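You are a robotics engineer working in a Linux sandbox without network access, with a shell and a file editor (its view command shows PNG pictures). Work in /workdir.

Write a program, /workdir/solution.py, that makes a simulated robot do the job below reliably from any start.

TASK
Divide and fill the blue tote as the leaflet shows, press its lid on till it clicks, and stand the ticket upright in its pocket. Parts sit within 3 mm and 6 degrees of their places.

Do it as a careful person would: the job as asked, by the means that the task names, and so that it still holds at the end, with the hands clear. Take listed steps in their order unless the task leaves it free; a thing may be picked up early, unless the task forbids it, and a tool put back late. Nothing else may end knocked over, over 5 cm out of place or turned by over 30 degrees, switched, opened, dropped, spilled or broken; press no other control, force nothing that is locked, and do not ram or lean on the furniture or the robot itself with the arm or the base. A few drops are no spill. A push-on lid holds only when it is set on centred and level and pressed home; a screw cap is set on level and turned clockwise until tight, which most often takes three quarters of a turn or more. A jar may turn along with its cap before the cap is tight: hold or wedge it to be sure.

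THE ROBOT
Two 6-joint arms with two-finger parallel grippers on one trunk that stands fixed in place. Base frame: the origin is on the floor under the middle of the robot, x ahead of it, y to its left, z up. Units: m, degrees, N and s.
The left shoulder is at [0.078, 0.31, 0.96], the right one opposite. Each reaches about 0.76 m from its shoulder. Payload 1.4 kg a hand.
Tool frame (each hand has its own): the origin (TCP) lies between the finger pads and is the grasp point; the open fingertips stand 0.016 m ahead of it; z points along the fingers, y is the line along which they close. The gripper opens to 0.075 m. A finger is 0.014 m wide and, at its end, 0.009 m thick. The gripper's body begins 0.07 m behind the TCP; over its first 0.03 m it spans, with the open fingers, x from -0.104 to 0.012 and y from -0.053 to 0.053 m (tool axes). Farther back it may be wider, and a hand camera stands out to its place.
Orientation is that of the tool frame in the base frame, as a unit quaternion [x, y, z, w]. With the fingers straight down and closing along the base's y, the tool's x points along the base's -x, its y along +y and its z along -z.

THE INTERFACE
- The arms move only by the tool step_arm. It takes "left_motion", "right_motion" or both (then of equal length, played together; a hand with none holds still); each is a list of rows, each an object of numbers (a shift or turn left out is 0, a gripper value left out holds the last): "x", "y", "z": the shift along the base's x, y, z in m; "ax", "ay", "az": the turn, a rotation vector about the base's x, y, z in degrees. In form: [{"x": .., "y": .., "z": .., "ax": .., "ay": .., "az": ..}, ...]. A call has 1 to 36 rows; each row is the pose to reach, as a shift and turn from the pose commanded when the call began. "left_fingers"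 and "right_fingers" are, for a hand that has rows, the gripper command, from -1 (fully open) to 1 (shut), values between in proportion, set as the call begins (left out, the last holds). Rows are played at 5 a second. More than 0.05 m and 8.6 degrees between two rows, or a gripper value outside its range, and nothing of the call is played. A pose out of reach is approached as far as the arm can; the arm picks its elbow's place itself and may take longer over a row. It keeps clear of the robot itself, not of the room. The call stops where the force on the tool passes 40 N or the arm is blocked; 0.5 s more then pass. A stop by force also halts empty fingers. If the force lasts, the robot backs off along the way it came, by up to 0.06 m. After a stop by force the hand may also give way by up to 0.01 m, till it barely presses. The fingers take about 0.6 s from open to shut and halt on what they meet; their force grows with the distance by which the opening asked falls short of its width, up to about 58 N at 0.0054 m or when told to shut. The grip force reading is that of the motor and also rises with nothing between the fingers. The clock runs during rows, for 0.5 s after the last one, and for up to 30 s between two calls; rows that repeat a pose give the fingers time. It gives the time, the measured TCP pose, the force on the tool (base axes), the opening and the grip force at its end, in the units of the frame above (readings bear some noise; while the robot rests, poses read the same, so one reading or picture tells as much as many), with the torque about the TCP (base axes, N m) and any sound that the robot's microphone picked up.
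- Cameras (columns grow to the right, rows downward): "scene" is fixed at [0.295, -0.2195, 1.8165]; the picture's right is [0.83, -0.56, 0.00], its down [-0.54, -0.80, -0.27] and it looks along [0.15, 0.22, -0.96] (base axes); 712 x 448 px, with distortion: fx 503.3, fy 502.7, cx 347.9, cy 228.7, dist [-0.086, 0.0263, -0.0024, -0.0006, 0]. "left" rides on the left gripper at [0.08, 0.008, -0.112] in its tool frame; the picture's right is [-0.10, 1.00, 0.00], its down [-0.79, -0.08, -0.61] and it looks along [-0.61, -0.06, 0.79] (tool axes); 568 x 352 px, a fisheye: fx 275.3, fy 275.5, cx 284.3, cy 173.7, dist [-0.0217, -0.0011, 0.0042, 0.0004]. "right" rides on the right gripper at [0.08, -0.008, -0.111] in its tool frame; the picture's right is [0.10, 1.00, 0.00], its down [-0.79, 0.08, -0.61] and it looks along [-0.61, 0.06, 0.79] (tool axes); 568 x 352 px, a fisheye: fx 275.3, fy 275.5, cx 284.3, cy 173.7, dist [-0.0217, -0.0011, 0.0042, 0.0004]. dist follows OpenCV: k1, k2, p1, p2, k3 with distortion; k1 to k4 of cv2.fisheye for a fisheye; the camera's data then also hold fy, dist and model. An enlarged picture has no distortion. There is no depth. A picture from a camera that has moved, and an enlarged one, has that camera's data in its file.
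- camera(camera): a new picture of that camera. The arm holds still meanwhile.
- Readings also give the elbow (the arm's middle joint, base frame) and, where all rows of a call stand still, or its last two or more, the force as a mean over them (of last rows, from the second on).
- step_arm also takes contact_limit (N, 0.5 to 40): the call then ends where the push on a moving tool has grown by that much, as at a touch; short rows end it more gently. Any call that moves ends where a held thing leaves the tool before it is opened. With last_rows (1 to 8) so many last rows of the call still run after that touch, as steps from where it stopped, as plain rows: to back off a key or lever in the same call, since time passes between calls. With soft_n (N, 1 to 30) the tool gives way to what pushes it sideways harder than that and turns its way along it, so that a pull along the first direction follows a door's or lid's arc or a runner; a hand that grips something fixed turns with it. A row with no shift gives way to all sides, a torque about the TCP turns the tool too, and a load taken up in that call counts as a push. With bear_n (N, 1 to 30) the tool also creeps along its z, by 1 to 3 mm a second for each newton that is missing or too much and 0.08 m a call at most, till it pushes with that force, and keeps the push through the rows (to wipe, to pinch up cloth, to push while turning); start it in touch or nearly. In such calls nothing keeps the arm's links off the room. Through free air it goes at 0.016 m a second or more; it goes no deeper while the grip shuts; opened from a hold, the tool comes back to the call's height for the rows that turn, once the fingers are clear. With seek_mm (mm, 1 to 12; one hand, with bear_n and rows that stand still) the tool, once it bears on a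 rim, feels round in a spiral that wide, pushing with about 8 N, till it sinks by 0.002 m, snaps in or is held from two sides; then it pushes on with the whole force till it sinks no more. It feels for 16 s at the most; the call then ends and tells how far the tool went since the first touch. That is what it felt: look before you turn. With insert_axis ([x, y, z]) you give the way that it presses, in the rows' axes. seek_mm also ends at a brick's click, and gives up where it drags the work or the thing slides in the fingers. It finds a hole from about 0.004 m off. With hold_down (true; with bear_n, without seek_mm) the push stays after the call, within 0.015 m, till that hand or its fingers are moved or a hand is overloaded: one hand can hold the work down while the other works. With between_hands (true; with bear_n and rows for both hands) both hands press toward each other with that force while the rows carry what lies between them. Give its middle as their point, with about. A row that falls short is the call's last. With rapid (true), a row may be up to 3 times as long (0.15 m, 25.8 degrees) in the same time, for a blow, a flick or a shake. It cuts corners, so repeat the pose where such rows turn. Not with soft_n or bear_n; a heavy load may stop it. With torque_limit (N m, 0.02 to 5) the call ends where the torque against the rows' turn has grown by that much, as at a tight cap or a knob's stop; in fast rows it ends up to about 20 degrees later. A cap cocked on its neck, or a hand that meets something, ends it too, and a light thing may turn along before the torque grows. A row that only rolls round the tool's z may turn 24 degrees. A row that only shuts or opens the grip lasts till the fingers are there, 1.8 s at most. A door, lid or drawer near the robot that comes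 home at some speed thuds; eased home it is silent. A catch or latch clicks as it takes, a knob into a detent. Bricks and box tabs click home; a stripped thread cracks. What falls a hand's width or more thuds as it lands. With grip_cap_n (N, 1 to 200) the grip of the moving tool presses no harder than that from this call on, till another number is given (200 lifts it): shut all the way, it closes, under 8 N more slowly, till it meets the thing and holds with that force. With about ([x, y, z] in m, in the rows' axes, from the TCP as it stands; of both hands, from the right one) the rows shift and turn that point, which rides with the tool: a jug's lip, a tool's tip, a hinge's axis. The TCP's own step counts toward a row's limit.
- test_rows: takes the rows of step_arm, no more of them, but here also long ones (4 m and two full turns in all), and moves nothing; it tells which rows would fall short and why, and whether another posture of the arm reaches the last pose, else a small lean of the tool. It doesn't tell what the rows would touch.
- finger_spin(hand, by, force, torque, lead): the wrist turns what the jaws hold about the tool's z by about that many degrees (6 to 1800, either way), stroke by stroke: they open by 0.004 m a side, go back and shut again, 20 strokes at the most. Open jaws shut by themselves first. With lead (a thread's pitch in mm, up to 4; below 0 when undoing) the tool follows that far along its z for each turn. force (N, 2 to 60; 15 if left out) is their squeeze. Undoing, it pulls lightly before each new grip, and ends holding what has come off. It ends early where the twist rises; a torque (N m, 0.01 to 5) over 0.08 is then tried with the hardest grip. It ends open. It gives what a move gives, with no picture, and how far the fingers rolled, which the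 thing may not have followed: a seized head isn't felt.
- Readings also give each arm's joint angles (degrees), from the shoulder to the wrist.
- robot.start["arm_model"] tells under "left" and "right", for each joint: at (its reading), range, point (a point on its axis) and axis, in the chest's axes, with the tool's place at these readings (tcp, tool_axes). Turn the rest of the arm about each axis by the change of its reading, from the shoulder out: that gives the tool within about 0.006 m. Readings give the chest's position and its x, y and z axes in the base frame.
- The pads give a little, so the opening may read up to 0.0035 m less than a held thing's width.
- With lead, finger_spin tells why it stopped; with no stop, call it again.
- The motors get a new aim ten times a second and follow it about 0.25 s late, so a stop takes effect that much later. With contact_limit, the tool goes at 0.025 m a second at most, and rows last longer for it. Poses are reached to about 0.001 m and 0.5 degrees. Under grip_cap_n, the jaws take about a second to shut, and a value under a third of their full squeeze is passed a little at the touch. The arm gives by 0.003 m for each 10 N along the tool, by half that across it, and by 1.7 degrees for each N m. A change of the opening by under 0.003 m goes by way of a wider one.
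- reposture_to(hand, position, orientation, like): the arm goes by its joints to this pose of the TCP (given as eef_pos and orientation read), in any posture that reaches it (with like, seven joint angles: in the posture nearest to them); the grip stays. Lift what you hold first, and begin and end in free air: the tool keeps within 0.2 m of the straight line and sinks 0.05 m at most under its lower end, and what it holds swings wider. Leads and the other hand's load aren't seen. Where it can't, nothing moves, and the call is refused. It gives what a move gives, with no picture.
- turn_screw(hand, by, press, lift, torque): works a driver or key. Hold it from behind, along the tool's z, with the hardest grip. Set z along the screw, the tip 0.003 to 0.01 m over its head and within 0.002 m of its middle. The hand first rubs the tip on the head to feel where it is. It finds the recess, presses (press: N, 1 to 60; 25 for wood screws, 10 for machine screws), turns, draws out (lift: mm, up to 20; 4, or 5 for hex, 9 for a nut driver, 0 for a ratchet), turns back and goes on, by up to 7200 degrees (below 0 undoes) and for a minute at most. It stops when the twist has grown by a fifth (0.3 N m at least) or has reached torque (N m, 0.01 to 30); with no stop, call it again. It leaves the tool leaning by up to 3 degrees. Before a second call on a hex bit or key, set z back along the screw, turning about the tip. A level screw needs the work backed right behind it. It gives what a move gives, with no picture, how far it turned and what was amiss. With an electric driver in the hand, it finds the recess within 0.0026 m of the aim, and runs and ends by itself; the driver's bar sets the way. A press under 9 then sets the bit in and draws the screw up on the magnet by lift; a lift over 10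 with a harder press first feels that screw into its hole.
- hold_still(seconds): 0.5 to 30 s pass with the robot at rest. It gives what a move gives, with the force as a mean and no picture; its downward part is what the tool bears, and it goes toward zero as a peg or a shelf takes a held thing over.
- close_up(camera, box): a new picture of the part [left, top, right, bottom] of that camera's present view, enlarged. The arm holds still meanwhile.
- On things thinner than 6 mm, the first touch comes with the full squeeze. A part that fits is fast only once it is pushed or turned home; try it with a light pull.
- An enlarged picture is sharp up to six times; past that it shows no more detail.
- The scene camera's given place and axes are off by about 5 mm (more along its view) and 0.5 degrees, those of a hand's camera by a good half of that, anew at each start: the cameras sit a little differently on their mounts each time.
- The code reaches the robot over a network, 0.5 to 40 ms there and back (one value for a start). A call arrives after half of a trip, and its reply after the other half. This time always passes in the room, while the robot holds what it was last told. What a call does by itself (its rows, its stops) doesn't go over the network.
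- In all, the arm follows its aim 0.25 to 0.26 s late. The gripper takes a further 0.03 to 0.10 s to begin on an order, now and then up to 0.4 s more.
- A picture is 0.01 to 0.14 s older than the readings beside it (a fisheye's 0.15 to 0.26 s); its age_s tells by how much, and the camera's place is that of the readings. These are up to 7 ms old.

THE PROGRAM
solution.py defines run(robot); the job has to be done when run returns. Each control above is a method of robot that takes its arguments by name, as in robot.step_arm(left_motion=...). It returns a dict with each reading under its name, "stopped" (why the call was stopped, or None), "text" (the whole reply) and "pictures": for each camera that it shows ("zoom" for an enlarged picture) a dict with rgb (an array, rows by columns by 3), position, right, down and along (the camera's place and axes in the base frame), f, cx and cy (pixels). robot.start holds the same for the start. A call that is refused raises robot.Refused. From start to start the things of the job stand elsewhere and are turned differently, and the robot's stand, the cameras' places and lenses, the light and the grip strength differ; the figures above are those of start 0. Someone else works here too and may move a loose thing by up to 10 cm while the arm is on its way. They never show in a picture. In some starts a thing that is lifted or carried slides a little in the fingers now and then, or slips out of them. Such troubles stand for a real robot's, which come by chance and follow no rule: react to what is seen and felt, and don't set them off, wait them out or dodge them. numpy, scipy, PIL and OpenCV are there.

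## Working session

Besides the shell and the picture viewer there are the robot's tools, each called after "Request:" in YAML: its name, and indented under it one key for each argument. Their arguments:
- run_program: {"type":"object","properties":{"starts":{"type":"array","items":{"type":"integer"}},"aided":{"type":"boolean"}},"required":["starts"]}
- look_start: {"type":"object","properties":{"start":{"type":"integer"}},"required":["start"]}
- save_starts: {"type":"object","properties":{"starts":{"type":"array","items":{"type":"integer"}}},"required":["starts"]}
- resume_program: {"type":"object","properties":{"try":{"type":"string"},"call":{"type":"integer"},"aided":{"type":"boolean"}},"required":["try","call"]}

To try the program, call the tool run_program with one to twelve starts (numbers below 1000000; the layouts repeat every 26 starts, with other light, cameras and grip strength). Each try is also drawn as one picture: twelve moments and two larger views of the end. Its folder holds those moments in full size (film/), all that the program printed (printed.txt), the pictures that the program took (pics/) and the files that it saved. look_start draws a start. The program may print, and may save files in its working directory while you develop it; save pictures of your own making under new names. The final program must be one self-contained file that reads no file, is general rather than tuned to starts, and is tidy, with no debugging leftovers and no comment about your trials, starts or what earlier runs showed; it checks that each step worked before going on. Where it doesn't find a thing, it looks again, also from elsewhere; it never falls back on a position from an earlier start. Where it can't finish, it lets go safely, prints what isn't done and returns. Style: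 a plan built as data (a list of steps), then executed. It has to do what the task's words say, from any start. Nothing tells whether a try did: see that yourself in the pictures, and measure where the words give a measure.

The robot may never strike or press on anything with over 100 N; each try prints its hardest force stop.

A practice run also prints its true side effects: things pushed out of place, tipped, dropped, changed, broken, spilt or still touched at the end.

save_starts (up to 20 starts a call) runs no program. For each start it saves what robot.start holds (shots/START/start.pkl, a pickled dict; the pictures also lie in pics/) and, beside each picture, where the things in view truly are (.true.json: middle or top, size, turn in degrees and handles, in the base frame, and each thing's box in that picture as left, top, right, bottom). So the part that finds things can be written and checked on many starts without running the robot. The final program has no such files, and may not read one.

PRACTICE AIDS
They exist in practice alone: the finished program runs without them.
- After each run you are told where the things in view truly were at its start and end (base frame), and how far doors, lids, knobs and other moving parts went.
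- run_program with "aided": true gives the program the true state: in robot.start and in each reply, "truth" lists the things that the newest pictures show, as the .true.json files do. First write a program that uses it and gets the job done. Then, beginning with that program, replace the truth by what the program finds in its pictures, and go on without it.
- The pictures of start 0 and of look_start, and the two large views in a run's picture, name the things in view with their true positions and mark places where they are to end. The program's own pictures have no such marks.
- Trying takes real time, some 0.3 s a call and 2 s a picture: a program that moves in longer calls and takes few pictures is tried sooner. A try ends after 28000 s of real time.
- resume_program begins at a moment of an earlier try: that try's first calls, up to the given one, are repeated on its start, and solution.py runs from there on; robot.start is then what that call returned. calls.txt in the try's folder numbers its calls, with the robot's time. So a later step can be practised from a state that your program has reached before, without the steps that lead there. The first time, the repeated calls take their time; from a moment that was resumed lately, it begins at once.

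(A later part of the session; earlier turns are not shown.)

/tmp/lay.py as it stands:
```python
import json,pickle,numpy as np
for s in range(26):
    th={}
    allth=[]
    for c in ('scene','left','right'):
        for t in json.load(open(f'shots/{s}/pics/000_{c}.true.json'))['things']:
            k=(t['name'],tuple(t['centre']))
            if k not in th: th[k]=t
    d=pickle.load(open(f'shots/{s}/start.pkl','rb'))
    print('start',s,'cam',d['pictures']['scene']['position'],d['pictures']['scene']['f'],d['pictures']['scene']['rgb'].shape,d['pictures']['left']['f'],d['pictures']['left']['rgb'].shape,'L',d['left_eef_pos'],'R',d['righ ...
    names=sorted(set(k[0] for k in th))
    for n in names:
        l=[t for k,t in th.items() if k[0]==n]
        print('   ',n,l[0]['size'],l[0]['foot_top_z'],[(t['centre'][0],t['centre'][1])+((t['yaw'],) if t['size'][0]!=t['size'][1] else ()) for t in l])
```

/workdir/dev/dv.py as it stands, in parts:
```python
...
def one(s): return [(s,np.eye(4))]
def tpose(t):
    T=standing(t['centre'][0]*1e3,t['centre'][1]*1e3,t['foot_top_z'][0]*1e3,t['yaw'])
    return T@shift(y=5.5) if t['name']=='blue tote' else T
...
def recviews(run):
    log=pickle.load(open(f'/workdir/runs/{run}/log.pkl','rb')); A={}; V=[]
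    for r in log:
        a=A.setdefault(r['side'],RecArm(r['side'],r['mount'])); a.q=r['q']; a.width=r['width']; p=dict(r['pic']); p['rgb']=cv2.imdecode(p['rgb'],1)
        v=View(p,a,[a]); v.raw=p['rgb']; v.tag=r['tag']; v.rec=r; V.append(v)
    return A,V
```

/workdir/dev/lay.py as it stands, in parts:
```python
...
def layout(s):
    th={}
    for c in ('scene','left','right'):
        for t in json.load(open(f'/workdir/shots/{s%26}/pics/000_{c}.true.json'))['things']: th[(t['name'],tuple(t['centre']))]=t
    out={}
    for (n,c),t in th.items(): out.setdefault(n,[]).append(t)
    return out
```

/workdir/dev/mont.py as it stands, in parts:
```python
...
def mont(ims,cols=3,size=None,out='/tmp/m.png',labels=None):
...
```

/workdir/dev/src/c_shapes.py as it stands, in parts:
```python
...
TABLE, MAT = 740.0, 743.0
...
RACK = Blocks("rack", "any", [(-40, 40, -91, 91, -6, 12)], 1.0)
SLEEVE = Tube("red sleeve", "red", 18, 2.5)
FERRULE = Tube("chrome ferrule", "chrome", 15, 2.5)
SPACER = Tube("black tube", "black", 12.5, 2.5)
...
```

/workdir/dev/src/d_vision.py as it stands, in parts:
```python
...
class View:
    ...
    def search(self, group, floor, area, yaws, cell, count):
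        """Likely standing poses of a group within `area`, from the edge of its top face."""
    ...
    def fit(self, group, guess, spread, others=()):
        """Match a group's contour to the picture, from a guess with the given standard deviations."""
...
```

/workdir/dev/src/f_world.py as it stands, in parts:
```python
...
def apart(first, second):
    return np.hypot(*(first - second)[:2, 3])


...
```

```bash
cd /workdir; cat dev/src/d_vision.py
```

```text
# ---------------------------------------------------------------- finding things in pictures

def ramp(value, low, high):
    return np.clip((value - low) / (high - low), 0, 1)


def likeness(colour, rgb):
    """How well each pixel suits a thing of that colour, from 0 to 1."""
    red, green, blue = np.moveaxis(rgb, -1, 0)
    bright = np.maximum(np.maximum(red, green), blue)
    scale = bright + 15
    if colour == "blue":
        return ramp((blue - np.maximum(red, green)) / scale, 0.15, 0.35)
    if colour == "red":
        return ramp((red - np.maximum(green, blue)) / scale, 0.25, 0.45)
    if colour == "yellow":
        return ramp((np.minimum(red, green) - blue) / scale, 0.3, 0.45)
    plain = ramp((bright - np.minimum(np.minimum(red, green), blue)) / scale, 0.35, 0.2)
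    if colour == "grey":
        return plain * ramp((blue - red) / scale, -0.18, -0.06) * ramp(bright, 45, 75)
    if colour == "paper":
        return np.maximum(likeness("grey", rgb), ramp((green - np.maximum(red, blue)) / scale, 0.05, 0.2))
    if colour == "black":
        return plain * ramp(bright, 140, 95)
    return np.ones_like(bright)


def edge_strength(step, inside, outside):
    """How much a colour step looks like the border of a thing whose colour lies inside."""
    return step / (step + 10) * inside * (1 - 0.4 * outside)


class View:
    """An enlarged picture of a hand camera, with the part that the hands leave free."""

    def __init__(self, picture, arm, hands):
        self.arm, self.q = arm, arm.q
        self.focal, self.centre = picture["f"], np.array([picture["cx"], picture["cy"]])
        self.rgb = cv2.GaussianBlur(picture["rgb"].astype(np.float32), (0, 0), 0.8)
        self.free = np.zeros(self.rgb.shape[:2], np.uint8)
        self.free[4:-4, 4:-4] = 1
        for hand in hands:
            for piece in hand_pieces(hand.width):
                pixels, depth = self.project(place(hand.pose, piece))
                if depth.min() > 5:
                    hull = cv2.convexHull(pixels.clip(-1e4, 1e4).astype(np.int32))
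                    cv2.fillConvexPoly(self.free, hull, 0)
                    cv2.polylines(self.free, [hull], True, 0, int(4 * self.focal / max(depth.mean(), 120)) + 1)

    @property
    def eye(self):
        return self.arm.eye_at(self.q)

    def project(self, points):
        local = place(inverse(self.eye), points)
        return self.centre + self.focal * local[..., :2] / np.maximum(local[..., 2:], 1), local[..., 2]

    def sample(self, image, pixels, mode=cv2.INTER_LINEAR):
        return cv2.remap(image, pixels.astype(np.float32), None, mode)

    def shows(self, points):
        pixels, depth = self.project(points)
        return (depth > 20) & (self.sample(self.free, pixels[None], cv2.INTER_NEAREST)[0] > 0)

    def search(self, group, floor, area, yaws, cell, count):
        """Likely standing poses of a group within `area`, from the edge of its top face."""
        grid = np.stack(np.meshgrid(np.arange(*area[:, 0], cell), np.arange(*area[:, 1], cell),
                                    [floor + group[0][0].height]), -1)[:, :, 0]
        pixels, depth = self.project(grid)
        seen = (depth > 20) & (self.sample(self.free, pixels, cv2.INTER_NEAREST) > 0)
        plan = self.sample(self.rgb, pixels)
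        directions = [np.array([np.cos(a), np.sin(a)]) for a in np.arange(16) * np.pi / 8]
        slack = np.ones((3, 3) if len(yaws) > 1 else (1, 1), np.uint8)

        def moved(image, by):
            return cv2.warpAffine(image, np.float32([[1, 0, -by[0]], [0, 1, -by[1]]]), image.shape[1::-1],
                                  borderMode=cv2.BORDER_REPLICATE)

        steps = [np.linalg.norm(moved(plan, way) - moved(plan, -way), axis=2) for way in directions[:8]]
        evidence = {}
        for colour in {shape.colour for shape, _ in group}:
            like = likeness(colour, plan)
            for k, way in enumerate(directions):
                strength = edge_strength(steps[k % 8], moved(like, -way), moved(like, way))
                evidence[colour, k] = np.pad(cv2.dilate(np.where(seen, strength, np.float32(0.15)), slack), 100)
        totals = np.zeros((len(yaws),) + seen.shape, np.float32)
        rows, columns = seen.shape
        for total, yaw in zip(totals, yaws):
            used = 0
            for shape, pose in group:
                pose = turn("z", yaw) @ pose
                points, normals = shape.top_edge()
                for point, normal in zip(place(pose, points), normals @ pose[:3, :3].T):
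                    column, row = np.round(point[:2] / cell).astype(int) + 100
                    total += evidence[shape.colour, round(bearing(normal) / 22.5) % 16][row:row + rows, column:column + columns]
                used += len(points)
            total /= used
        best, found = totals.max(0), []
        for _ in range(count):
            row, column = np.unravel_index(best.argmax(), best.shape)
            if best[row, column] < 0.2:
                break
            found.append((float(best[row, column]), standing(*grid[row, column, :2], floor, yaws[totals[:, row, column].argmax()])))
            cv2.circle(best, (int(column), int(row)), int(20 / cell), 0, -1)
        return found

    def contour(self, group, pose, others):
        """The visible contour of a group: pixels, normals, colours and how the pose moves them."""
        eye = self.eye[:3, 3]
        bodies = [(shape, pose @ offset) for shape, offset in group] + list(others)
        parts, colours = [], []
        for index, (shape, at) in enumerate(bodies[:len(group)]):
            points, along, outward = shape.outline(place(inverse(at), eye))
            points, along, outward = place(at, points), along @ at[:3, :3].T, outward @ at[:3, :3].T
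            keep = self.shows(points) if len(points) else np.zeros(0, bool)
            for other, there in bodies[:index] + bodies[index + 1:]:
                local = inverse(there)
                keep[keep] = ~other.hides(place(local, eye), place(local, points[keep]))
            parts.append(np.stack([points, along, outward])[:, keep])
            colours += [shape.colour] * keep.sum()
        points, along, outward = np.concatenate(parts, axis=1)
        pixels, depth = self.project(points)
        tangent = self.project(points + 0.1 * along)[0] - pixels
        normal = tangent[:, ::-1] * [1, -1] / (np.linalg.norm(tangent, axis=1, keepdims=True) + 1e-12)
        normal *= np.sign(((self.project(points + 0.1 * outward)[0] - pixels) * normal).sum(1))[:, None]
        local = place(inverse(pose), points)
        slope = np.stack([((self.project(place(pose @ twist(step), local))[0] - pixels) * normal).sum(1) / 0.01
                          for step in 0.01 * np.eye(6)], 1)
        return pixels, normal, np.array(colours), slope, depth

    def edges(self, pixels, normal, colours, reach):
        """The strongest edges along each normal: their offsets in pixels and their strengths."""
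        offsets = np.arange(-reach - 3, reach + 4)
        line = pixels[:, None] + offsets[None, :, None] * normal[:, None]
        across = (normal[:, ::-1] * [1, -1])[:, None]
        rgb = sum(self.sample(self.rgb, line + k * across) for k in (-1.5, 0, 1.5)) / 3
        like = np.zeros(rgb.shape[:2], np.float32)
        for colour in set(colours):
            like[colours == colour] = likeness(colour, rgb[colours == colour])
        step = np.linalg.norm(rgb[:, 2:] - rgb[:, :-2], axis=2)
        before, peak, after = step[:, 1:-3], step[:, 2:-2], step[:, 3:-1]
        strength = edge_strength(peak, np.maximum(like[:, 1:-5], like[:, 2:-4]), like[:, 5:-1])
        strength *= (peak >= before) & (peak > after) & (self.sample(self.free, line[:, 3:-3], cv2.INTER_NEAREST) > 0)
        exact = offsets[3:-3] + 0.5 * (before - after) / np.minimum(before - 2 * peak + after, -1e-6)
        best = np.argsort(-strength, axis=1)[:, :6]
        return np.take_along_axis(exact, best, 1), np.take_along_axis(strength, best, 1)

    def fit(self, group, guess, spread, others=()):
        """Match a group's contour to the picture, from a guess with the given standard deviations."""
        random = np.random.default_rng(0)
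        pose, prior = guess, np.diag(1 / np.square(np.array(spread, float)))
        scatter = np.linalg.inv(prior)
        for stage in range(4):
            pixels, normal, colours, slope, depth = self.contour(group, pose, others)
            if len(pixels) < 20:
                return Match(guess, prior, 0.0, len(pixels))
            blur = np.sqrt(((slope @ scatter) * slope).sum(1))
            offsets, strengths = self.edges(pixels, normal, colours, int(np.clip(2.5 * np.percentile(blur, 90), 4, 90)))
            away = untwist(inverse(guess) @ pose)
            change = np.zeros(6)
            if stage < 2:
                some = slice(None, None, len(pixels) // 150 + 1)
                for _ in range(3):
                    width = np.maximum(0.4 * np.sqrt(((slope[some] @ scatter) * slope[some]).sum(1)), 1.2)[:, None]
                    trials = np.vstack([change, random.multivariate_normal(change, scatter, 400)])
                    miss = ((trials @ slope[some].T)[..., None] - offsets[some]) / width
                    merit = (strengths[some] / (1 + miss**2)).max(2).mean(1)
                    merit -= 0.004 * (((trials + away) @ prior) * (trials + away)).sum(1)
                    elite = trials[np.argsort(-merit)[:12]]
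                    scatter = 0.2 * scatter + 0.6 * np.cov(elite.T)
                    change = elite[:3].mean(0)
            unit = np.maximum(0.25 * self.focal / depth, 0.8)
            for width in (3, 2, 1.5, 1, 1) if stage else ():
                miss = offsets - (slope @ change)[:, None]
                merit = strengths / (1 + (miss / (width * unit[:, None]))**2)**2
                pick = np.arange(len(pixels)), merit.argmax(1)
                weight = merit[pick] / (1.5 * unit)**2
                information = slope.T @ (weight[:, None] * slope) + prior
                change += np.linalg.solve(information, slope.T @ (weight * miss[pick]) - prior @ (away + change))
            pose = pose @ twist(change)
            if stage:
                scatter = 9 * np.linalg.inv(information)
        return Match(pose, information, float(np.minimum(merit[pick] / 0.4, 1).mean()), len(pixels))


class Match:
    """A fitted pose, its information matrix, and the share of its contour points that lie on edges."""

    def __init__(self, pose, information, score, points):
        self.pose, self.information, self.score, self.points = pose, information, score, points
```

```bash
cd /workdir; cat dev/src/e_arm.py dev/src/f_world.py; cat dev/x7.py dev/dv.py dev/core.py dev/lay.py dev/mont.py
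```

```text
# ---------------------------------------------------------------- moving the arms

OPEN = 75.0
ROW_SHIFT, ROW_TURN = 42.0, 7.5
RUN_UP = np.array([1.5, 0, 2.0, 0, 2.0, 2.5])


def joints_of(reply, side):
    return np.delete(reply[side + "_joint angles"], 2)


class Arm:
    """One arm. Its poses are those that the camera calibration takes for the true ones."""

    def __init__(self, robot, side):
        self.robot, self.side, self.sign = robot, side, 1 if side == "left" else -1
        self.lens = robot.start["pictures"][side]
        self.offset = np.zeros(6)
        self.read(robot.start)
        self.aim = forward(self.sign, self.q)
        camera = shift(*1000 * np.array(self.lens["position"]))
        camera[:3, :3] = Rotation.from_matrix(np.transpose([self.lens[k] for k in ("right", "down", "along")])).as_matrix()
        tool = shift(*1000 * np.array(robot.start[side + "_eef_pos"]))
        tool[:3, :3] = Rotation.from_quat(robot.start[side + "_orientation"]).as_matrix()
        self.mount = self.nominal_mount = inverse(tool) @ camera
        self.target = self.pose

    def read(self, reply):
        self.reply, self.q = reply, joints_of(reply, self.side)
        self.width = 1000 * reply[self.side + "_width"]

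    @property
    def pose(self):
        return forward(self.sign, self.q + self.offset)

    def eye_at(self, q):
        return forward(self.sign, q + self.offset) @ self.mount

    def joints(self, pose):
        return backward(self.sign, pose) - self.offset

    def margin(self, pose):
        """How many degrees the nearest joint stays from the end of its range."""
        q = self.joints(pose)
        return min((q - JOINT_LOW).min(), (JOINT_HIGH - q).min())

    def radial(self, point):
        return bearing(point[:3] - arm_base(self.sign))

    def within_reach(self, pose):
        """The pose, drawn towards the shoulder as far as the elbow needs."""
        way = turn("z", self.radial(pose[:, 3]))[:3, 0]
        for _ in range(100):
            q = self.joints(pose)
            if q[2] < JOINT_LOW[2]:
                pose = shift(*-3 * way) @ pose
            elif q[3] > JOINT_HIGH[3] - 2:
                pose = shift(*-2 * way[:2], -2) @ pose
        return pose

    def play(self, path, width=None, **options):
        """Send a list of joint positions as rows; tell why the robot stopped, if it did."""
        poses = [forward(self.sign, q) for q in path]
        if width is not None:
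            options[self.side + "_fingers"] = float(np.clip(1 - 2 * width / OPEN, -1, 1))
        for first in range(0, len(poses), 20):
            rows = [dict(zip(("x", "y", "z", "ax", "ay", "az"),
                             map(float, np.r_[(pose - self.aim)[:3, 3] / 1000, untwist(pose @ inverse(self.aim))[3:]])))
                    for pose in poses[first:first + 20]]
            self.read(self.robot.step_arm(**{self.side + "_motion": rows}, **options))
            self.aim = poses[first + len(rows) - 1]
            if self.reply["stopped"] or "commanded pose now" in self.reply["text"]:
                self.aim, self.target = forward(self.sign, self.q), self.pose
                return self.reply["stopped"] or "fell short"
        return None

    def rows_to(self, start, end, step=ROW_SHIFT):
        """Joint positions from `start` to `end`, evenly spaced, the height changing evenly too."""
        heights = forward(self.sign, start)[2, 3], forward(self.sign, end)[2, 3]
        for count in itertools.count(1):
            poses = [forward(self.sign, q) for q in np.linspace(start, end, count + 1)]
            moves = np.array([untwist(inverse(a) @ b) for a, b in zip(poses, poses[1:])])
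            if np.linalg.norm(moves[:, :3], axis=1).max() <= step and np.linalg.norm(moves[:, 3:], axis=1).max() <= ROW_TURN:
                break
        return [backward(self.sign, shift(z=max(0, z - pose[2, 3])) @ pose)
                for pose, z in zip(poses, np.linspace(*heights, count + 1))][1:-1] + [end]

    def move(self, *poses, step=ROW_SHIFT, rest=0, **options):
        """Go through the poses, pausing for a row at each corner and for `rest` rows at the end."""
        path = [backward(self.sign, self.aim)]
        for pose in poses:
            path += self.rows_to(path[-1], self.joints(pose), step)
            path.append(path[-1])
        self.target = poses[-1]
        return self.play(path[1:-1] + path[-1:] * rest, **options)

    def settle(self, pose, rise=30, **options):
        """Come down on a pose with every joint running its usual way, so that friction repeats."""
        end, above = self.joints(pose), self.joints(self.within_reach(shift(z=rise) @ pose))
        outside = np.maximum(above - RUN_UP * np.where(end - above > -0.3, 1, -1), JOINT_LOW - 2)
        path = [backward(self.sign, self.aim)]
        if self.target[2, 3] < pose[2, 3] + rise - 5:
            lifted = self.within_reach(shift(z=pose[2, 3] + rise - self.target[2, 3]) @ self.target)
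            path += self.rows_to(path[-1], self.joints(lifted))
            path.append(path[-1])
        path += self.rows_to(path[-1], outside) + [outside, (outside + above) / 2, above]
        path += self.rows_to(above, end, 11) + [end, end]
        self.target = pose
        stopped = self.play(path[1:], **options)
        if not stopped and np.linalg.norm((self.pose - pose)[:3, 3]) < 25:
            landed = forward(self.sign, self.q)
            self.aim = self.aim @ twist(0.8 * untwist(inverse(self.aim) @ landed))
        return stopped

    def grip(self, width):
        return self.play([backward(self.sign, self.aim)] * 3, width)

    def photograph(self, points):
        """An enlarged picture that holds the given points, as far as the camera sees them."""
        local = place(inverse(self.eye_at(self.q)), points)
        off_axis = np.hypot(local[:, 0], local[:, 1]) + 1e-9
        pixels = local[:, :2] * (self.lens["f"] * np.arctan2(off_axis, local[:, 2]) / off_axis)[:, None]
        pixels += self.lens["cx"], self.lens["cy"]
        low, high = pixels.min(0).clip([60, 0], [440, 190]), pixels.max(0).clip([120, 60], [508, 260])
        box = [int(v) for v in np.r_[low, np.maximum(high, low + 60)]]
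        return self.robot.close_up(camera=self.side, box=box)["pictures"]["zoom"]

    def viewpoint(self, point, distance, heading, tilt, lean=0.0):
        """The tool pose from which the camera sees a point well clear of the fingers."""
        pose = pointing(heading, tilt, lean)
        return shift(*(point[:3] - place(pose @ self.mount, distance * np.array([0, -0.29, 0.96])))) @ pose


# ---------------------------------------------------------------- what stands where

class Thing:
    """A thing that stands by itself, or is fixed to a base: the rack, the tote or an arm."""

    def __init__(self, shape, pose, base=None):
        self.shape, self.name = shape, shape.name
        self.put(pose, base)

    def put(self, pose, base=None):
        self.base, self.local = base, pose if base is None else inverse(base.pose) @ pose

    @property
    def pose(self):
        return self.local if self.base is None else self.base.pose @ self.local

    @property
    def position(self):
        return self.pose[:3, 3]


def alone(shape):
    return [(shape, np.eye(4))]


def levelled(pose, floor):
    return standing(*pose[:2, 3], floor, bearing(pose[:, 0]))


def apart(first, second):
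    return np.hypot(*(first - second)[:2, 3])


def calibrate(sightings):
    """Set the arms' joint offsets and camera mounts so that the sightings agree and stand level.

    A sighting is a view, the match found in it, the thing seen and the height it stands on.
    """
    arms = list({view.arm: 0 for view, _, _, _ in sightings})
    floors = {thing: floor for _, _, thing, floor in sightings}
    starts = {thing: levelled(thing.pose, floor) for thing, floor in floors.items()}
    play = np.array([0.25, 0.12, 0.12, 0.12, 0.15, 0.15])
    seen = []
    for view, match, thing, _ in sightings:
        relative = inverse(view.eye) @ match.pose
        sway = np.transpose([untwist(inverse(match.pose) @ view.arm.eye_at(view.q + step) @ relative) for step in np.diag(play)])
        noise = 4 * np.linalg.inv(match.information) + sway @ sway.T + np.diag([0.3, 0.3, 0.3, 0.1, 0.1, 0.1])**2
        seen.append((view, relative, thing, np.linalg.inv(np.linalg.cholesky(noise))))
    spread = np.r_[np.tile([1.5] * 6 + [2.0] * 3 + [0.3] * 3, len(arms)),
                   np.ravel([[50, 50, 1.5, 0.8, 0.8, 20] if thing.shape is TOTE else [50, 50, 0.3, 0.1, 0.1, 20] for thing in starts])]

    def residuals(scaled):
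        values = (scaled * spread).reshape(-1, 6)
        for arm, offset, mount in zip(arms, values[0::2], values[1::2]):
            arm.offset, arm.mount = offset, arm.nominal_mount @ twist(mount)
        poses = {thing: start @ twist(value) for (thing, start), value in zip(starts.items(), values[2 * len(arms):])}
        errors = [weight @ untwist(inverse(poses[thing]) @ view.eye @ relative) for view, relative, thing, weight in seen]
        for thing, pose in poses.items():
            thing.put(pose)
        return np.concatenate([error / (1 + error @ error / 25)**0.25 for error in errors] + [scaled])

    return residuals(least_squares(residuals, np.zeros(len(spread)), max_nfev=15).x)


import pickle
def run(robot):
    arms=[Arm(robot,'left'),Arm(robot,'right')]; log=[]
    def shot(a,tag,P):
        p=a.photograph(P); p['rgb']=cv2.imencode('.png',p['rgb'])[1]; log.append(dict(tag=tag,side=a.side,q=a.q,width=a.width,mount=a.mount,pic=p))
    tt=[t for t in robot.start['truth'] if t['name']=='blue tote'][0]; c=np.array(tt['centre'])*1e3
    def cam(a,x,y,z,tilt): T=pointing(0,tilt); return shift(*(np.array([x,y,z])-(T@a.mount)[:3,3]))@T
    try:
        for a in arms: a.move(a.within_reach(cam(a,240,200*a.sign,1125,2)),rest=2)
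        for a in arms:
            for k,(x,z,tilt,x0,x1) in enumerate(((240,1125,2,230,520),(270,1190,22,430,800))):
                if k: a.move(a.within_reach(cam(a,x,200*a.sign,z,tilt)),rest=2)
                for y0,y1 in((-80,260),(170,520)):
                    shot(a,'survey',list(itertools.product((x0,x1),(y0*a.sign,y1*a.sign),(770,))))
        for a,b in(arms[::-1],arms):
            b.move(shift(280,380*b.sign,1020)@pointing(0))
            for dh,tilt,d in((0,0,290),(60,15,290),(0,38,320),(-60,15,290)):
                T=a.within_reach(a.viewpoint(c,d,a.radial(c)+dh,tilt))
                if a.margin(T)<0 or T[2,3]<850: print('skip',a.side,dh,tilt,T[:3,3],a.joints(T)); continue
                print(a.settle(T,rise=15),np.round((a.pose-T)[:3,3],1),end=' ')
                shot(a,'tote',c+np.array(list(itertools.product((-95,95),(-95,95),(-25,25)))))
    finally: pickle.dump(log,open('log.pkl','wb'))
from core import *
from mont import mont
from lay import layout
MOUNT={'left':twist([79.9,7.7,-111.5,-28.43,-31.34,91.76]),'right':twist([80.2,-7.9,-111.5,-30.58,-27.72,81.10])}
def q6(r,h): q=r[h+'_joint angles']; return np.array([q[0],q[1],q[3],q[4],q[5],q[6]])
class FakeArm:
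    def __init__(s,r,h): s.sign=1 if h=='left' else -1; s.q=q6(r,h); s.width=r[h+'_width']*1e3; s.mount=MOUNT[h]; s.offset=np.zeros(6)
    def eye_at(s,q): return forward(s.sign,q+s.offset)@s.mount
    @property
    def pose(s): return forward(s.sign,s.q+s.offset)
def oldviews(run):
    log=pickle.load(open(f'/workdir/runs/{run}/log.pkl','rb')); V={}
    for i,(n,k,r) in enumerate(log):
        if 'left_eef_pos' in r: last=r
        if n=='close_up' and k['camera']!='scene':
            a=FakeArm(last,k['camera']); V[i]=View(r['pictures']['zoom'],a,[a]); V[i].raw=r['pictures']['zoom']['rgb']; V[i].truth=r.get('truth')
    names=sorted(int(f.split('/')[-1][:3]) for f in glob.glob(f'/workdir/runs/{run}/pics/*zoom.png'))
    return dict(zip(names,V.values()))
def overlay(v,items,k=1,mask=True,others=()):
    im=np.ascontiguousarray(getattr(v,'raw',v.rgb).astype(np.uint8)[...,::-1])
    if mask: im[cv2.morphologyEx(v.free,cv2.MORPH_GRADIENT,np.ones((2,2),np.uint8))>0]=(255,0,255)
    im=cv2.resize(im,None,fx=k,fy=k,interpolation=cv2.INTER_CUBIC)
    for j,(g,T) in enumerate(items):
        for u in v.contour(g,T,others)[0]: cv2.circle(im,tuple(np.round(((u+.5)*k-.5)*8).astype(int)),6,[(0,255,0),(0,255,255),(0,0,255)][j%3],-1,cv2.LINE_AA,3)
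    return im
def one(s): return [(s,np.eye(4))]
def tpose(t):
    T=standing(t['centre'][0]*1e3,t['centre'][1]*1e3,t['foot_top_z'][0]*1e3,t['yaw'])
    return T@shift(y=5.5) if t['name']=='blue tote' else T
def show(T): return np.r_[T[:3,3],untwist(turn('z',-bearing(T[:,0]))@T)[3:5],bearing(T[:,0])]
def ortho(v,T,axis,val,ra,rb,s=8,gamma=0.7,grid=5):
    import v0
    return v0.ortho(dict(rgb=v.raw,f=v.focal,cx=v.centre[0],cy=v.centre[1]),(lambda M:(M.__setitem__((slice(0,3),3),M[:3,3]/1e3),M)[1])(inverse(v.eye)@T),axis,val,ra,rb,s,gamma,grid)
class RecArm:
    def __init__(s,side,mount): s.side=side; s.sign=1 if side=='left' else -1; s.mount=s.nominal_mount=mount; s.offset=np.zeros(6)
    def eye_at(s,q): return forward(s.sign,q+s.offset)@s.mount
    @property
    def pose(s): return forward(s.sign,s.q+s.offset)
def recviews(run):
    log=pickle.load(open(f'/workdir/runs/{run}/log.pkl','rb')); A={}; V=[]
    for r in log:
        a=A.setdefault(r['side'],RecArm(r['side'],r['mount'])); a.q=r['q']; a.width=r['width']; p=dict(r['pic']); p['rgb']=cv2.imdecode(p['rgb'],1)
        v=View(p,a,[a]); v.raw=p['rgb']; v.tag=r['tag']; v.rec=r; V.append(v)
    return A,V
import glob,pickle,sys
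for f in sorted(glob.glob('/workdir/dev/src/[a-y]_*.py')): exec(compile(open(f).read(),f,'exec'))
np.set_printoptions(suppress=True,linewidth=200,precision=2)
import json,numpy as np
def layout(s):
    th={}
    for c in ('scene','left','right'):
        for t in json.load(open(f'/workdir/shots/{s%26}/pics/000_{c}.true.json'))['things']: th[(t['name'],tuple(t['centre']))]=t
    out={}
    for (n,c),t in th.items(): out.setdefault(n,[]).append(t)
    return out
import sys,cv2,numpy as np
def mont(ims,cols=3,size=None,out='/tmp/m.png',labels=None):
    h=max(i.shape[0] for i in ims); w=max(i.shape[1] for i in ims)
    o=[]
    for k,i in enumerate(ims):
        c=np.zeros((h,w,3),np.uint8); c[:i.shape[0],:i.shape[1]]=i
        if size: c=cv2.resize(c,None,fx=size/w,fy=size/w,interpolation=cv2.INTER_AREA if size<w else cv2.INTER_CUBIC)
        if labels: cv2.putText(c,str(labels[k]),(4,16),0,0.55,(0,255,255),1)
        o.append(c)
    while len(o)%cols: o.append(o[0]*0)
    cv2.imwrite(out,np.vstack([np.hstack(o[i:i+cols]) for i in range(0,len(o),cols)]))
if __name__=='__main__':
    f=sys.argv[3:]
    mont([cv2.imread(x) for x in f],int(sys.argv[1]),int(sys.argv[2]) or None,labels=[x.split('/')[-1] for x in f])
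```

View /workdir/start0/pics/000_scene.png

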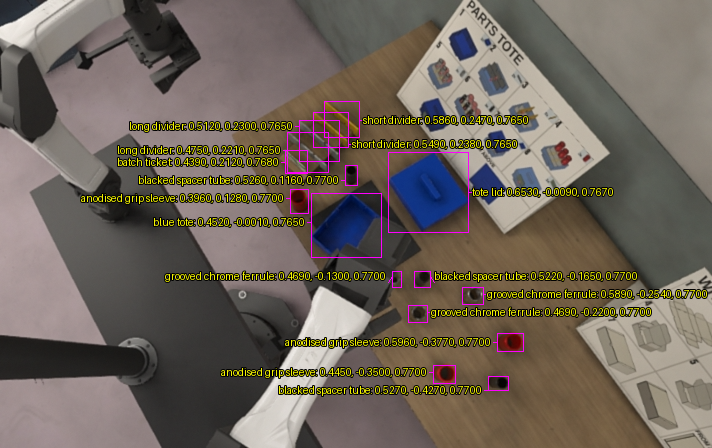

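```bash
cd /workdir; cat dev/t11.py dev/t12.py dev/t13.py; python3 - <<'E'
import sys; sys.path.insert(0,'dev')
from lay import layout
import numpy as np
for s in (0,1):
    L=layout(s)
    for n,v in L.items():
        for t in v: print(n,np.round(np.array(t['centre'])*1e3).tolist(),t.get('yaw'),np.round(np.array(t['size'])*1e3).tolist(),t.get('foot_top_z'))
    print()
E
```

```text
from dv import *; import time
AREA=np.array([[180,-520],[860,580.]])
for s in map(int,sys.argv[1:]):
    A,V=recviews('013_start%d'%s); L=layout(s); t0=time.time()
    S=[v for v in V if v.tag=='survey']
    for shape,floor,nm in((TOTE,MAT,'blue tote'),(LID,TABLE,'tote lid')):
        tt=tpose(L[nm][0]); res=[]
        for i,v in enumerate(S):
            for sc,T in v.search(one(shape),floor,AREA,np.arange(0,180,5),2.5,2):
                if sc<0.25: continue
                for f in((0,180) if shape is TOTE else(0,)):
                    m=v.fit(one(shape),T@turn('z',f),(5,5,10,2.5,2.5,3))
                    res.append((m.score*m.points/(m.points+100),i,sc,m.score,m.points,apart(m.pose,tt),wrap(bearing(m.pose[:,0])-bearing(tt[:,0]))))
        print(s,nm,' | '.join('%.2f v%d s%.2f f%.2f n%d d%.0f a%.0f'%r for r in sorted(res)[::-1][:4]))
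        print('      best false',['%.2f v%d s%.2f f%.2f n%d d%.0f a%.0f'%r for r in sorted(res)[::-1] if r[5]>40 or (abs(r[6])>10 and (shape is TOTE or abs(r[6])<170))][:2])
    print('t',time.time()-t0)
from dv import *; import time
AREA=np.array([[180,-520],[860,580.]])
out={}
for s in map(int,sys.argv[1:]):
    A,V=recviews('013_start%d'%s); L=layout(s); t0=time.time()
    tote=Thing(TOTE,tpose(L['blue tote'][0])); lid=Thing(LID,tpose(L['tote lid'][0])); S=[]
    for v in V:
        for th,fl in((tote,MAT),(lid,TABLE)):
            m=v.fit(alone(th.shape),th.pose,(14,14,10,2.5,2.5,3),[(o.shape,o.pose) for o in(tote,lid) if o is not th])
            if m.score>0.75 and m.points>200: S.append((v,m,th,fl))
    t1=time.time(); r=calibrate(S)
    print(s,len(S),'rms %.2f'%np.sqrt((r[:6*len(S)]**2).mean()),'t %.1f %.1f'%(t1-t0,time.time()-t1),'tote',show(tote.pose)-show(tpose(L['blue tote'][0])),'lid',show(lid.pose)-show(tpose(L['tote lid'][0])))
    print('   ',' '.join('%s%s%s:%.2f/%.1f'%(v.arm.side[0],v.tag[0],th.name[0],m.score,np.linalg.norm(e)) for (v,m,th,_),e in zip(S,r.reshape(-1,6))))
    for a in A.values(): print('   ',a.offset,untwist(inverse(a.nominal_mount)@a.mount))
    out[s]={k:(a.offset,a.mount) for k,a in A.items()}
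pickle.dump(out,open('/tmp/cal.pkl','wb'))
from dv import *
ims=[]
for s,i,shape,nm in((13,10,SLEEVE,'anodised grip sleeve'),(23,8,SLEEVE,'anodised grip sleeve'),(13,12,SPACER,'blacked spacer tube'),(23,10,SPACER,'blacked spacer tube'),(23,11,FERRULE,'grooved chrome ferrule'),(23,12,FERRULE,'grooved chrome ferrule')):
    A,V=recviews('012_start%d'%s); v=V[i]; L=layout(s)
    c=[(sc,T) for sc,T in v.search(alone(shape),TABLE,np.array([[180,-520],[860,580.]]),[0],1.5,4)]
    ms=[v.fit(alone(shape),T,(5,5,10,3,3,.01)) for sc,T in c]
    m=max(ms,key=lambda m:m.score*m.points/np.linalg.norm((m.pose-v.eye)[:3,3])); print(shape.name,show(m.pose),m.score,m.points,[round(x[0],2) for x in c])
    ims+=[ortho(v,m.pose,2,60,(-22,22),(-22,22),9),cv2.resize(overlay(v,[(alone(shape),m.pose)]),(396,396),interpolation=cv2.INTER_AREA)]
mont(ims,4)
blue tote [452.0, -1.0, 765.0] 16.0 [132.0, 126.0, 44.0] [0.743, 0.787]
long divider [475.0, 221.0, 765.0] -76.0 [125.0, 3.0, 38.0] [0.746, 0.784]
long divider [512.0, 230.0, 765.0] -76.0 [125.0, 3.0, 38.0] [0.746, 0.784]
short divider [549.0, 238.0, 765.0] -76.0 [108.0, 3.0, 38.0] [0.746, 0.784]
short divider [586.0, 247.0, 765.0] -76.0 [108.0, 3.0, 38.0] [0.746, 0.784]
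blacked spacer tube [526.0, 116.0, 770.0] -104.0 [25.0, 25.0, 60.0] [0.74, 0.8]
blacked spacer tube [527.0, -427.0, 770.0] 141.0 [25.0, 25.0, 60.0] [0.74, 0.8]
blacked spacer tube [522.0, -165.0, 770.0] -121.0 [25.0, 25.0, 60.0] [0.74, 0.8]
grooved chrome ferrule [469.0, -130.0, 770.0] -27.0 [30.0, 30.0, 60.0] [0.74, 0.8]
grooved chrome ferrule [469.0, -220.0, 770.0] 127.0 [30.0, 30.0, 60.0] [0.74, 0.8]
grooved chrome ferrule [589.0, -254.0, 770.0] -9.0 [30.0, 30.0, 60.0] [0.74, 0.8]
anodised grip sleeve [596.0, -377.0, 770.0] 52.0 [36.0, 36.0, 60.0] [0.74, 0.8]
anodised grip sleeve [396.0, 128.0, 770.0] 105.0 [36.0, 36.0, 60.0] [0.74, 0.8]
anodised grip sleeve [445.0, -350.0, 770.0] 115.0 [36.0, 36.0, 60.0] [0.74, 0.8]
batch ticket [439.0, 212.0, 768.0] -76.0 [64.0, 1.0, 44.0] [0.746, 0.79]
tote lid [653.0, -9.0, 767.0] -92.0 [139.0, 122.0, 54.0] [0.74, 0.794]

blue tote [347.0, 189.0, 765.0] -6.0 [132.0, 126.0, 44.0] [0.743, 0.787]
long divider [355.0, 385.0, 765.0] -123.0 [125.0, 3.0, 38.0] [0.746, 0.784]
long divider [387.0, 364.0, 765.0] -123.0 [125.0, 3.0, 38.0] [0.746, 0.784]
short divider [418.0, 344.0, 765.0] -123.0 [108.0, 3.0, 38.0] [0.746, 0.784]
short divider [450.0, 323.0, 765.0] -123.0 [108.0, 3.0, 38.0] [0.746, 0.784]
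blacked spacer tube [406.0, -161.0, 770.0] -32.0 [25.0, 25.0, 60.0] [0.74, 0.8]
blacked spacer tube [525.0, -192.0, 770.0] -96.0 [25.0, 25.0, 60.0] [0.74, 0.8]
blacked spacer tube [581.0, -136.0, 770.0] -21.0 [25.0, 25.0, 60.0] [0.74, 0.8]
grooved chrome ferrule [496.0, -128.0, 770.0] 3.0 [30.0, 30.0, 60.0] [0.74, 0.8]
grooved chrome ferrule [552.0, 47.0, 770.0] -94.0 [30.0, 30.0, 60.0] [0.74, 0.8]
grooved chrome ferrule [591.0, -56.0, 770.0] -174.0 [30.0, 30.0, 60.0] [0.74, 0.8]
anodised grip sleeve [512.0, -33.0, 770.0] -156.0 [36.0, 36.0, 60.0] [0.74, 0.8]
anodised grip sleeve [434.0, -234.0, 770.0] -174.0 [36.0, 36.0, 60.0] [0.74, 0.8]
anodised grip sleeve [509.0, 126.0, 770.0] 89.0 [36.0, 36.0, 60.0] [0.74, 0.8]
batch ticket [323.0, 406.0, 768.0] -123.0 [64.0, 1.0, 44.0] [0.746, 0.79]
tote lid [355.0, -38.0, 767.0] 96.0 [139.0, 122.0, 54.0] [0.74, 0.794]
```

```bash
cd /workdir/dev; sed -i 's/SLEEVE = Tube("red sleeve", "red", 18, 2.5)/SLEEVE = Tube("red sleeve", "red", 18, 3.0)/' src/c_shapes.py
ls /tmp/cal.pkl; python3 t12.py 13 23 0 5 10 1 | grep rms
cat > t14.py <<'E'
from dv import *; import time
AREA=np.array([[180,-520],[860,580.]])
cal=pickle.load(open('/tmp/cal.pkl','rb'))
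ims=[]
for s in map(int,sys.argv[1:]):
    A,V=recviews('013_start%d'%s); L=layout(s); t0=time.time()
    for k,a in A.items(): a.offset,a.mount=cal[s][k]
    ims+=[v.raw[...,::-1] for v in V[:8]]
    for shape,nm in((SLEEVE,'anodised grip sleeve'),(SPACER,'blacked spacer tube'),(FERRULE,'grooved chrome ferrule')):
        res=[]
        for i,v in enumerate(V):
            for sc,T in v.search(one(shape),TABLE,AREA,[0],1.5,6):
                m=v.fit(one(shape),T,(3,3,4,1.5,1.5,.01))
                d,n,j=min((apart(m.pose,tpose(t)),n,j) for n in L for j,t in enumerate(L[n]))
                res.append((n==nm and d<18,j,sc,m.score,m.points,i,n[:5],d))
        print(s,shape.name)
        for j in range(3): print('    ',' '.join('v%d %.2f/%.2f/%d'%(r[5],*r[2:5]) for r in sorted(res,key=lambda r:-r[2]*r[3]) if r[0] and r[1]==j)[:110])
        print('    F',' '.join('v%d %.2f/%.2f/%d %s%d'%(r[5],*r[2:5],r[6],r[7]) for r in sorted(res,key=lambda r:-r[2]*r[3]) if not r[0] and not (r[7]<18 and r[6] in('anodi','black')))[:130])
    print('t',time.time()-t0)
mont(ims[:16],4,size=400)
E
python3 t14.py 13 0 5
```

```text
/tmp/cal.pkl
13 15 rms 0.87 t 1.2 0.9 tote [-9.64  3.07  5.9   2.57  0.49  0.11] lid [-7.56  5.62 -0.21 -0.02  0.09 -0.2 ]
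23 18 rms 0.78 t 1.7 1.4 tote [-7.25 11.4   1.11 -0.24  0.08  1.28] lid [-2.12 17.46 -0.   -0.13  0.    1.76]
0 16 rms 0.56 t 1.5 1.2 tote [ 2.27 -9.53  1.49 -0.16 -0.17 -2.03] lid [  6.24 -15.76  -0.03  -0.06  -0.03  -1.36]
5 16 rms 0.75 t 1.7 1.1 tote [-6.88  8.72  1.75 -0.55  0.04  0.88] lid [-0.57 12.35 -0.05 -0.05 -0.02  0.65]
10 8 rms 0.59 t 2.0 0.6 tote [ 1.96 -9.51  0.46 -0.38  0.14 -1.26] lid [ 12.96 -15.24  -0.02   0.02  -0.    -1.34]
1 11 rms 0.61 t 1.3 0.9 tote [-6.97  1.7   1.32 -0.52  0.74  0.71] lid [-0.95 -1.12 -0.08 -0.    0.02  0.96]
13 red sleeve
     v0 0.58/0.82/167 v4 0.59/0.81/166 v6 0.59/0.77/166 v7 0.60/0.75/166 v5 0.57/0.79/166 v14 0.51/0.60/167 v14 0.3
     v9 0.63/0.80/166 v4 0.69/0.73/162 v15 0.59/0.79/167 v10 0.60/0.78/166 v11 0.53/0.82/150 v8 0.61/0.69/130 v12 0
     v2 0.60/0.87/167 v6 0.58/0.84/167 v14 0.48/0.69/142 v4 0.39/0.81/99 v12 0.28/0.88/74
    F v14 0.35/0.28/142 anodi29 v14 0.33/0.23/167 anodi34 v0 0.37/0.19/167 anodi39 v15 0.36/0.19/167 anodi24 v4 0.29/0.23/110 anodi37 v5
13 black tube
     v0 0.58/0.69/165 v10 0.58/0.65/167 v9 0.62/0.61/168 v8 0.54/0.61/167 v14 0.52/0.59/166 v15 0.50/0.59/167 v10 0
     v4 0.58/0.74/165 v5 0.55/0.77/165
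     v0 0.59/0.78/167 v4 0.54/0.74/166 v13 0.50/0.74/160 v6 0.56/0.61/167 v14 0.52/0.51/168 v14 0.32/0.55/168
    F v14 0.38/0.65/105 groov19 v7 0.51/0.42/167 groov6 v14 0.33/0.64/103 groov3 v0 0.59/0.33/167 groov11 v6 0.48/0.38/167 groov5 v3 0.4
13 chrome ferrule
     v7 0.50/0.70/167 v0 0.50/0.62/167 v5 0.47/0.63/167
     v5 0.42/0.71/143 v7 0.52/0.56/167
     v6 0.49/0.69/167 v2 0.49/0.64/167 v4 0.49/0.59/167 v5 0.47/0.56/167
    F v14 0.48/0.57/167 anodi18 v3 0.43/0.39/168 short278 v3 0.45/0.37/167 short283 v2 0.44/0.37/167 short283 v6 0.43/0.35/167 tote 263 
t 34.705101013183594
0 red sleeve
     
     v8 0.61/0.84/166 v14 0.63/0.79/149 v9 0.60/0.80/167 v4 0.59/0.79/167 v2 0.63/0.73/144 v0 0.59/0.76/166 v10 0.5
     v7 0.61/0.85/166 v5 0.58/0.86/167 v14 0.24/0.62/93
    F v7 0.58/0.81/167 anodi20 v0 0.32/0.82/108 anodi19 v14 0.33/0.70/96 anodi21 v0 0.37/0.24/167 anodi22 v10 0.38/0.20/167 anodi32 v9 0
0 black tube
     v2 0.53/0.68/167 v12 0.45/0.71/136 v8 0.56/0.57/163 v0 0.52/0.60/168 v6 0.55/0.52/168 v14 0.40/0.67/103 v4 0.5
     v5 0.49/0.49/168
     v6 0.58/0.53/167 v14 0.44/0.65/167 v0 0.49/0.53/167 v7 0.54/0.45/159 v4 0.48/0.45/167 v12 0.30/0.72/80 v5 0.45
    F v7 0.57/0.49/167 black18 v7 0.53/0.40/168 groov17 v14 0.45/0.46/167 groov23 v0 0.51/0.39/168 groov11 v14 0.48/0.37/167 groov14 v15
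0 chrome ferrule
     v4 0.50/0.65/167 v15 0.47/0.67/167 v0 0.50/0.63/168 v9 0.44/0.68/113 v6 0.50/0.56/166 v10 0.42/0.65/123 v14 0.
     v4 0.50/0.67/167 v14 0.44/0.74/167 v0 0.48/0.65/168 v11 0.46/0.66/158 v5 0.48/0.61/167 v7 0.50/0.53/166 v6 0.4
     v7 0.50/0.72/167 v0 0.46/0.54/167
    F v14 0.43/0.53/167 groov18 v4 0.45/0.35/168 batch40 v10 0.43/0.37/167 anodi36 v1 0.41/0.37/167 batch19 v10 0.45/0.32/168 batch41 v4
t 20.844516277313232
5 red sleeve
     v7 0.58/0.82/167 v6 0.59/0.80/167 v0 0.58/0.74/168 v4 0.57/0.69/167 v5 0.56/0.58/167 v2 0.26/0.91/59
     v1 0.60/0.77/165 v9 0.59/0.78/167 v13 0.46/0.81/136 v14 0.46/0.77/115 v15 0.49/0.68/121 v3 0.46/0.65/87 v0 0.3
     v0 0.58/0.85/167 v6 0.61/0.76/166 v4 0.57/0.70/166 v5 0.30/0.89/66 v14 0.33/0.71/82
    F v10 0.55/0.55/168 anodi20 v0 0.37/0.21/167 anodi34 v9 0.22/0.32/102 anodi44 v14 0.31/0.21/92 anodi39 v2 0.23/0.27/80 anodi35 v5 0.
5 black tube
     v2 0.57/0.82/168 v0 0.55/0.78/167 v6 0.56/0.49/167 v4 0.47/0.35/167
     v15 0.62/0.73/167 v14 0.58/0.74/167 v12 0.59/0.68/155 v0 0.50/0.71/165 v1 0.50/0.70/166 v9 0.61/0.56/167 v13 0
     v2 0.57/0.81/168 v6 0.46/0.38/167 v4 0.34/0.34/167 v5 0.30/0.30/96
    F v0 0.50/0.40/167 groov6 v2 0.54/0.35/167 groov9 v14 0.54/0.34/168 groov9 v14 0.42/0.43/167 groov18 v0 0.49/0.36/167 groov7 v14 0.4
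5 chrome ferrule
     v0 0.50/0.77/167 v12 0.49/0.72/167 v14 0.49/0.67/167 v4 0.48/0.61/167 v2 0.50/0.55/167 v6 0.45/0.59/167 v8 0.4
     v6 0.52/0.66/168 v14 0.49/0.66/168 v2 0.51/0.62/168
     v2 0.53/0.78/167 v0 0.51/0.78/167 v6 0.51/0.55/167 v4 0.48/0.55/167
    F v14 0.43/0.49/168 groov21 v14 0.42/0.48/167 groov19 v2 0.48/0.37/167 tote 183 v10 0.48/0.36/168 anodi22 v2 0.48/0.32/168 tote 184 
t 23.387890815734863
```

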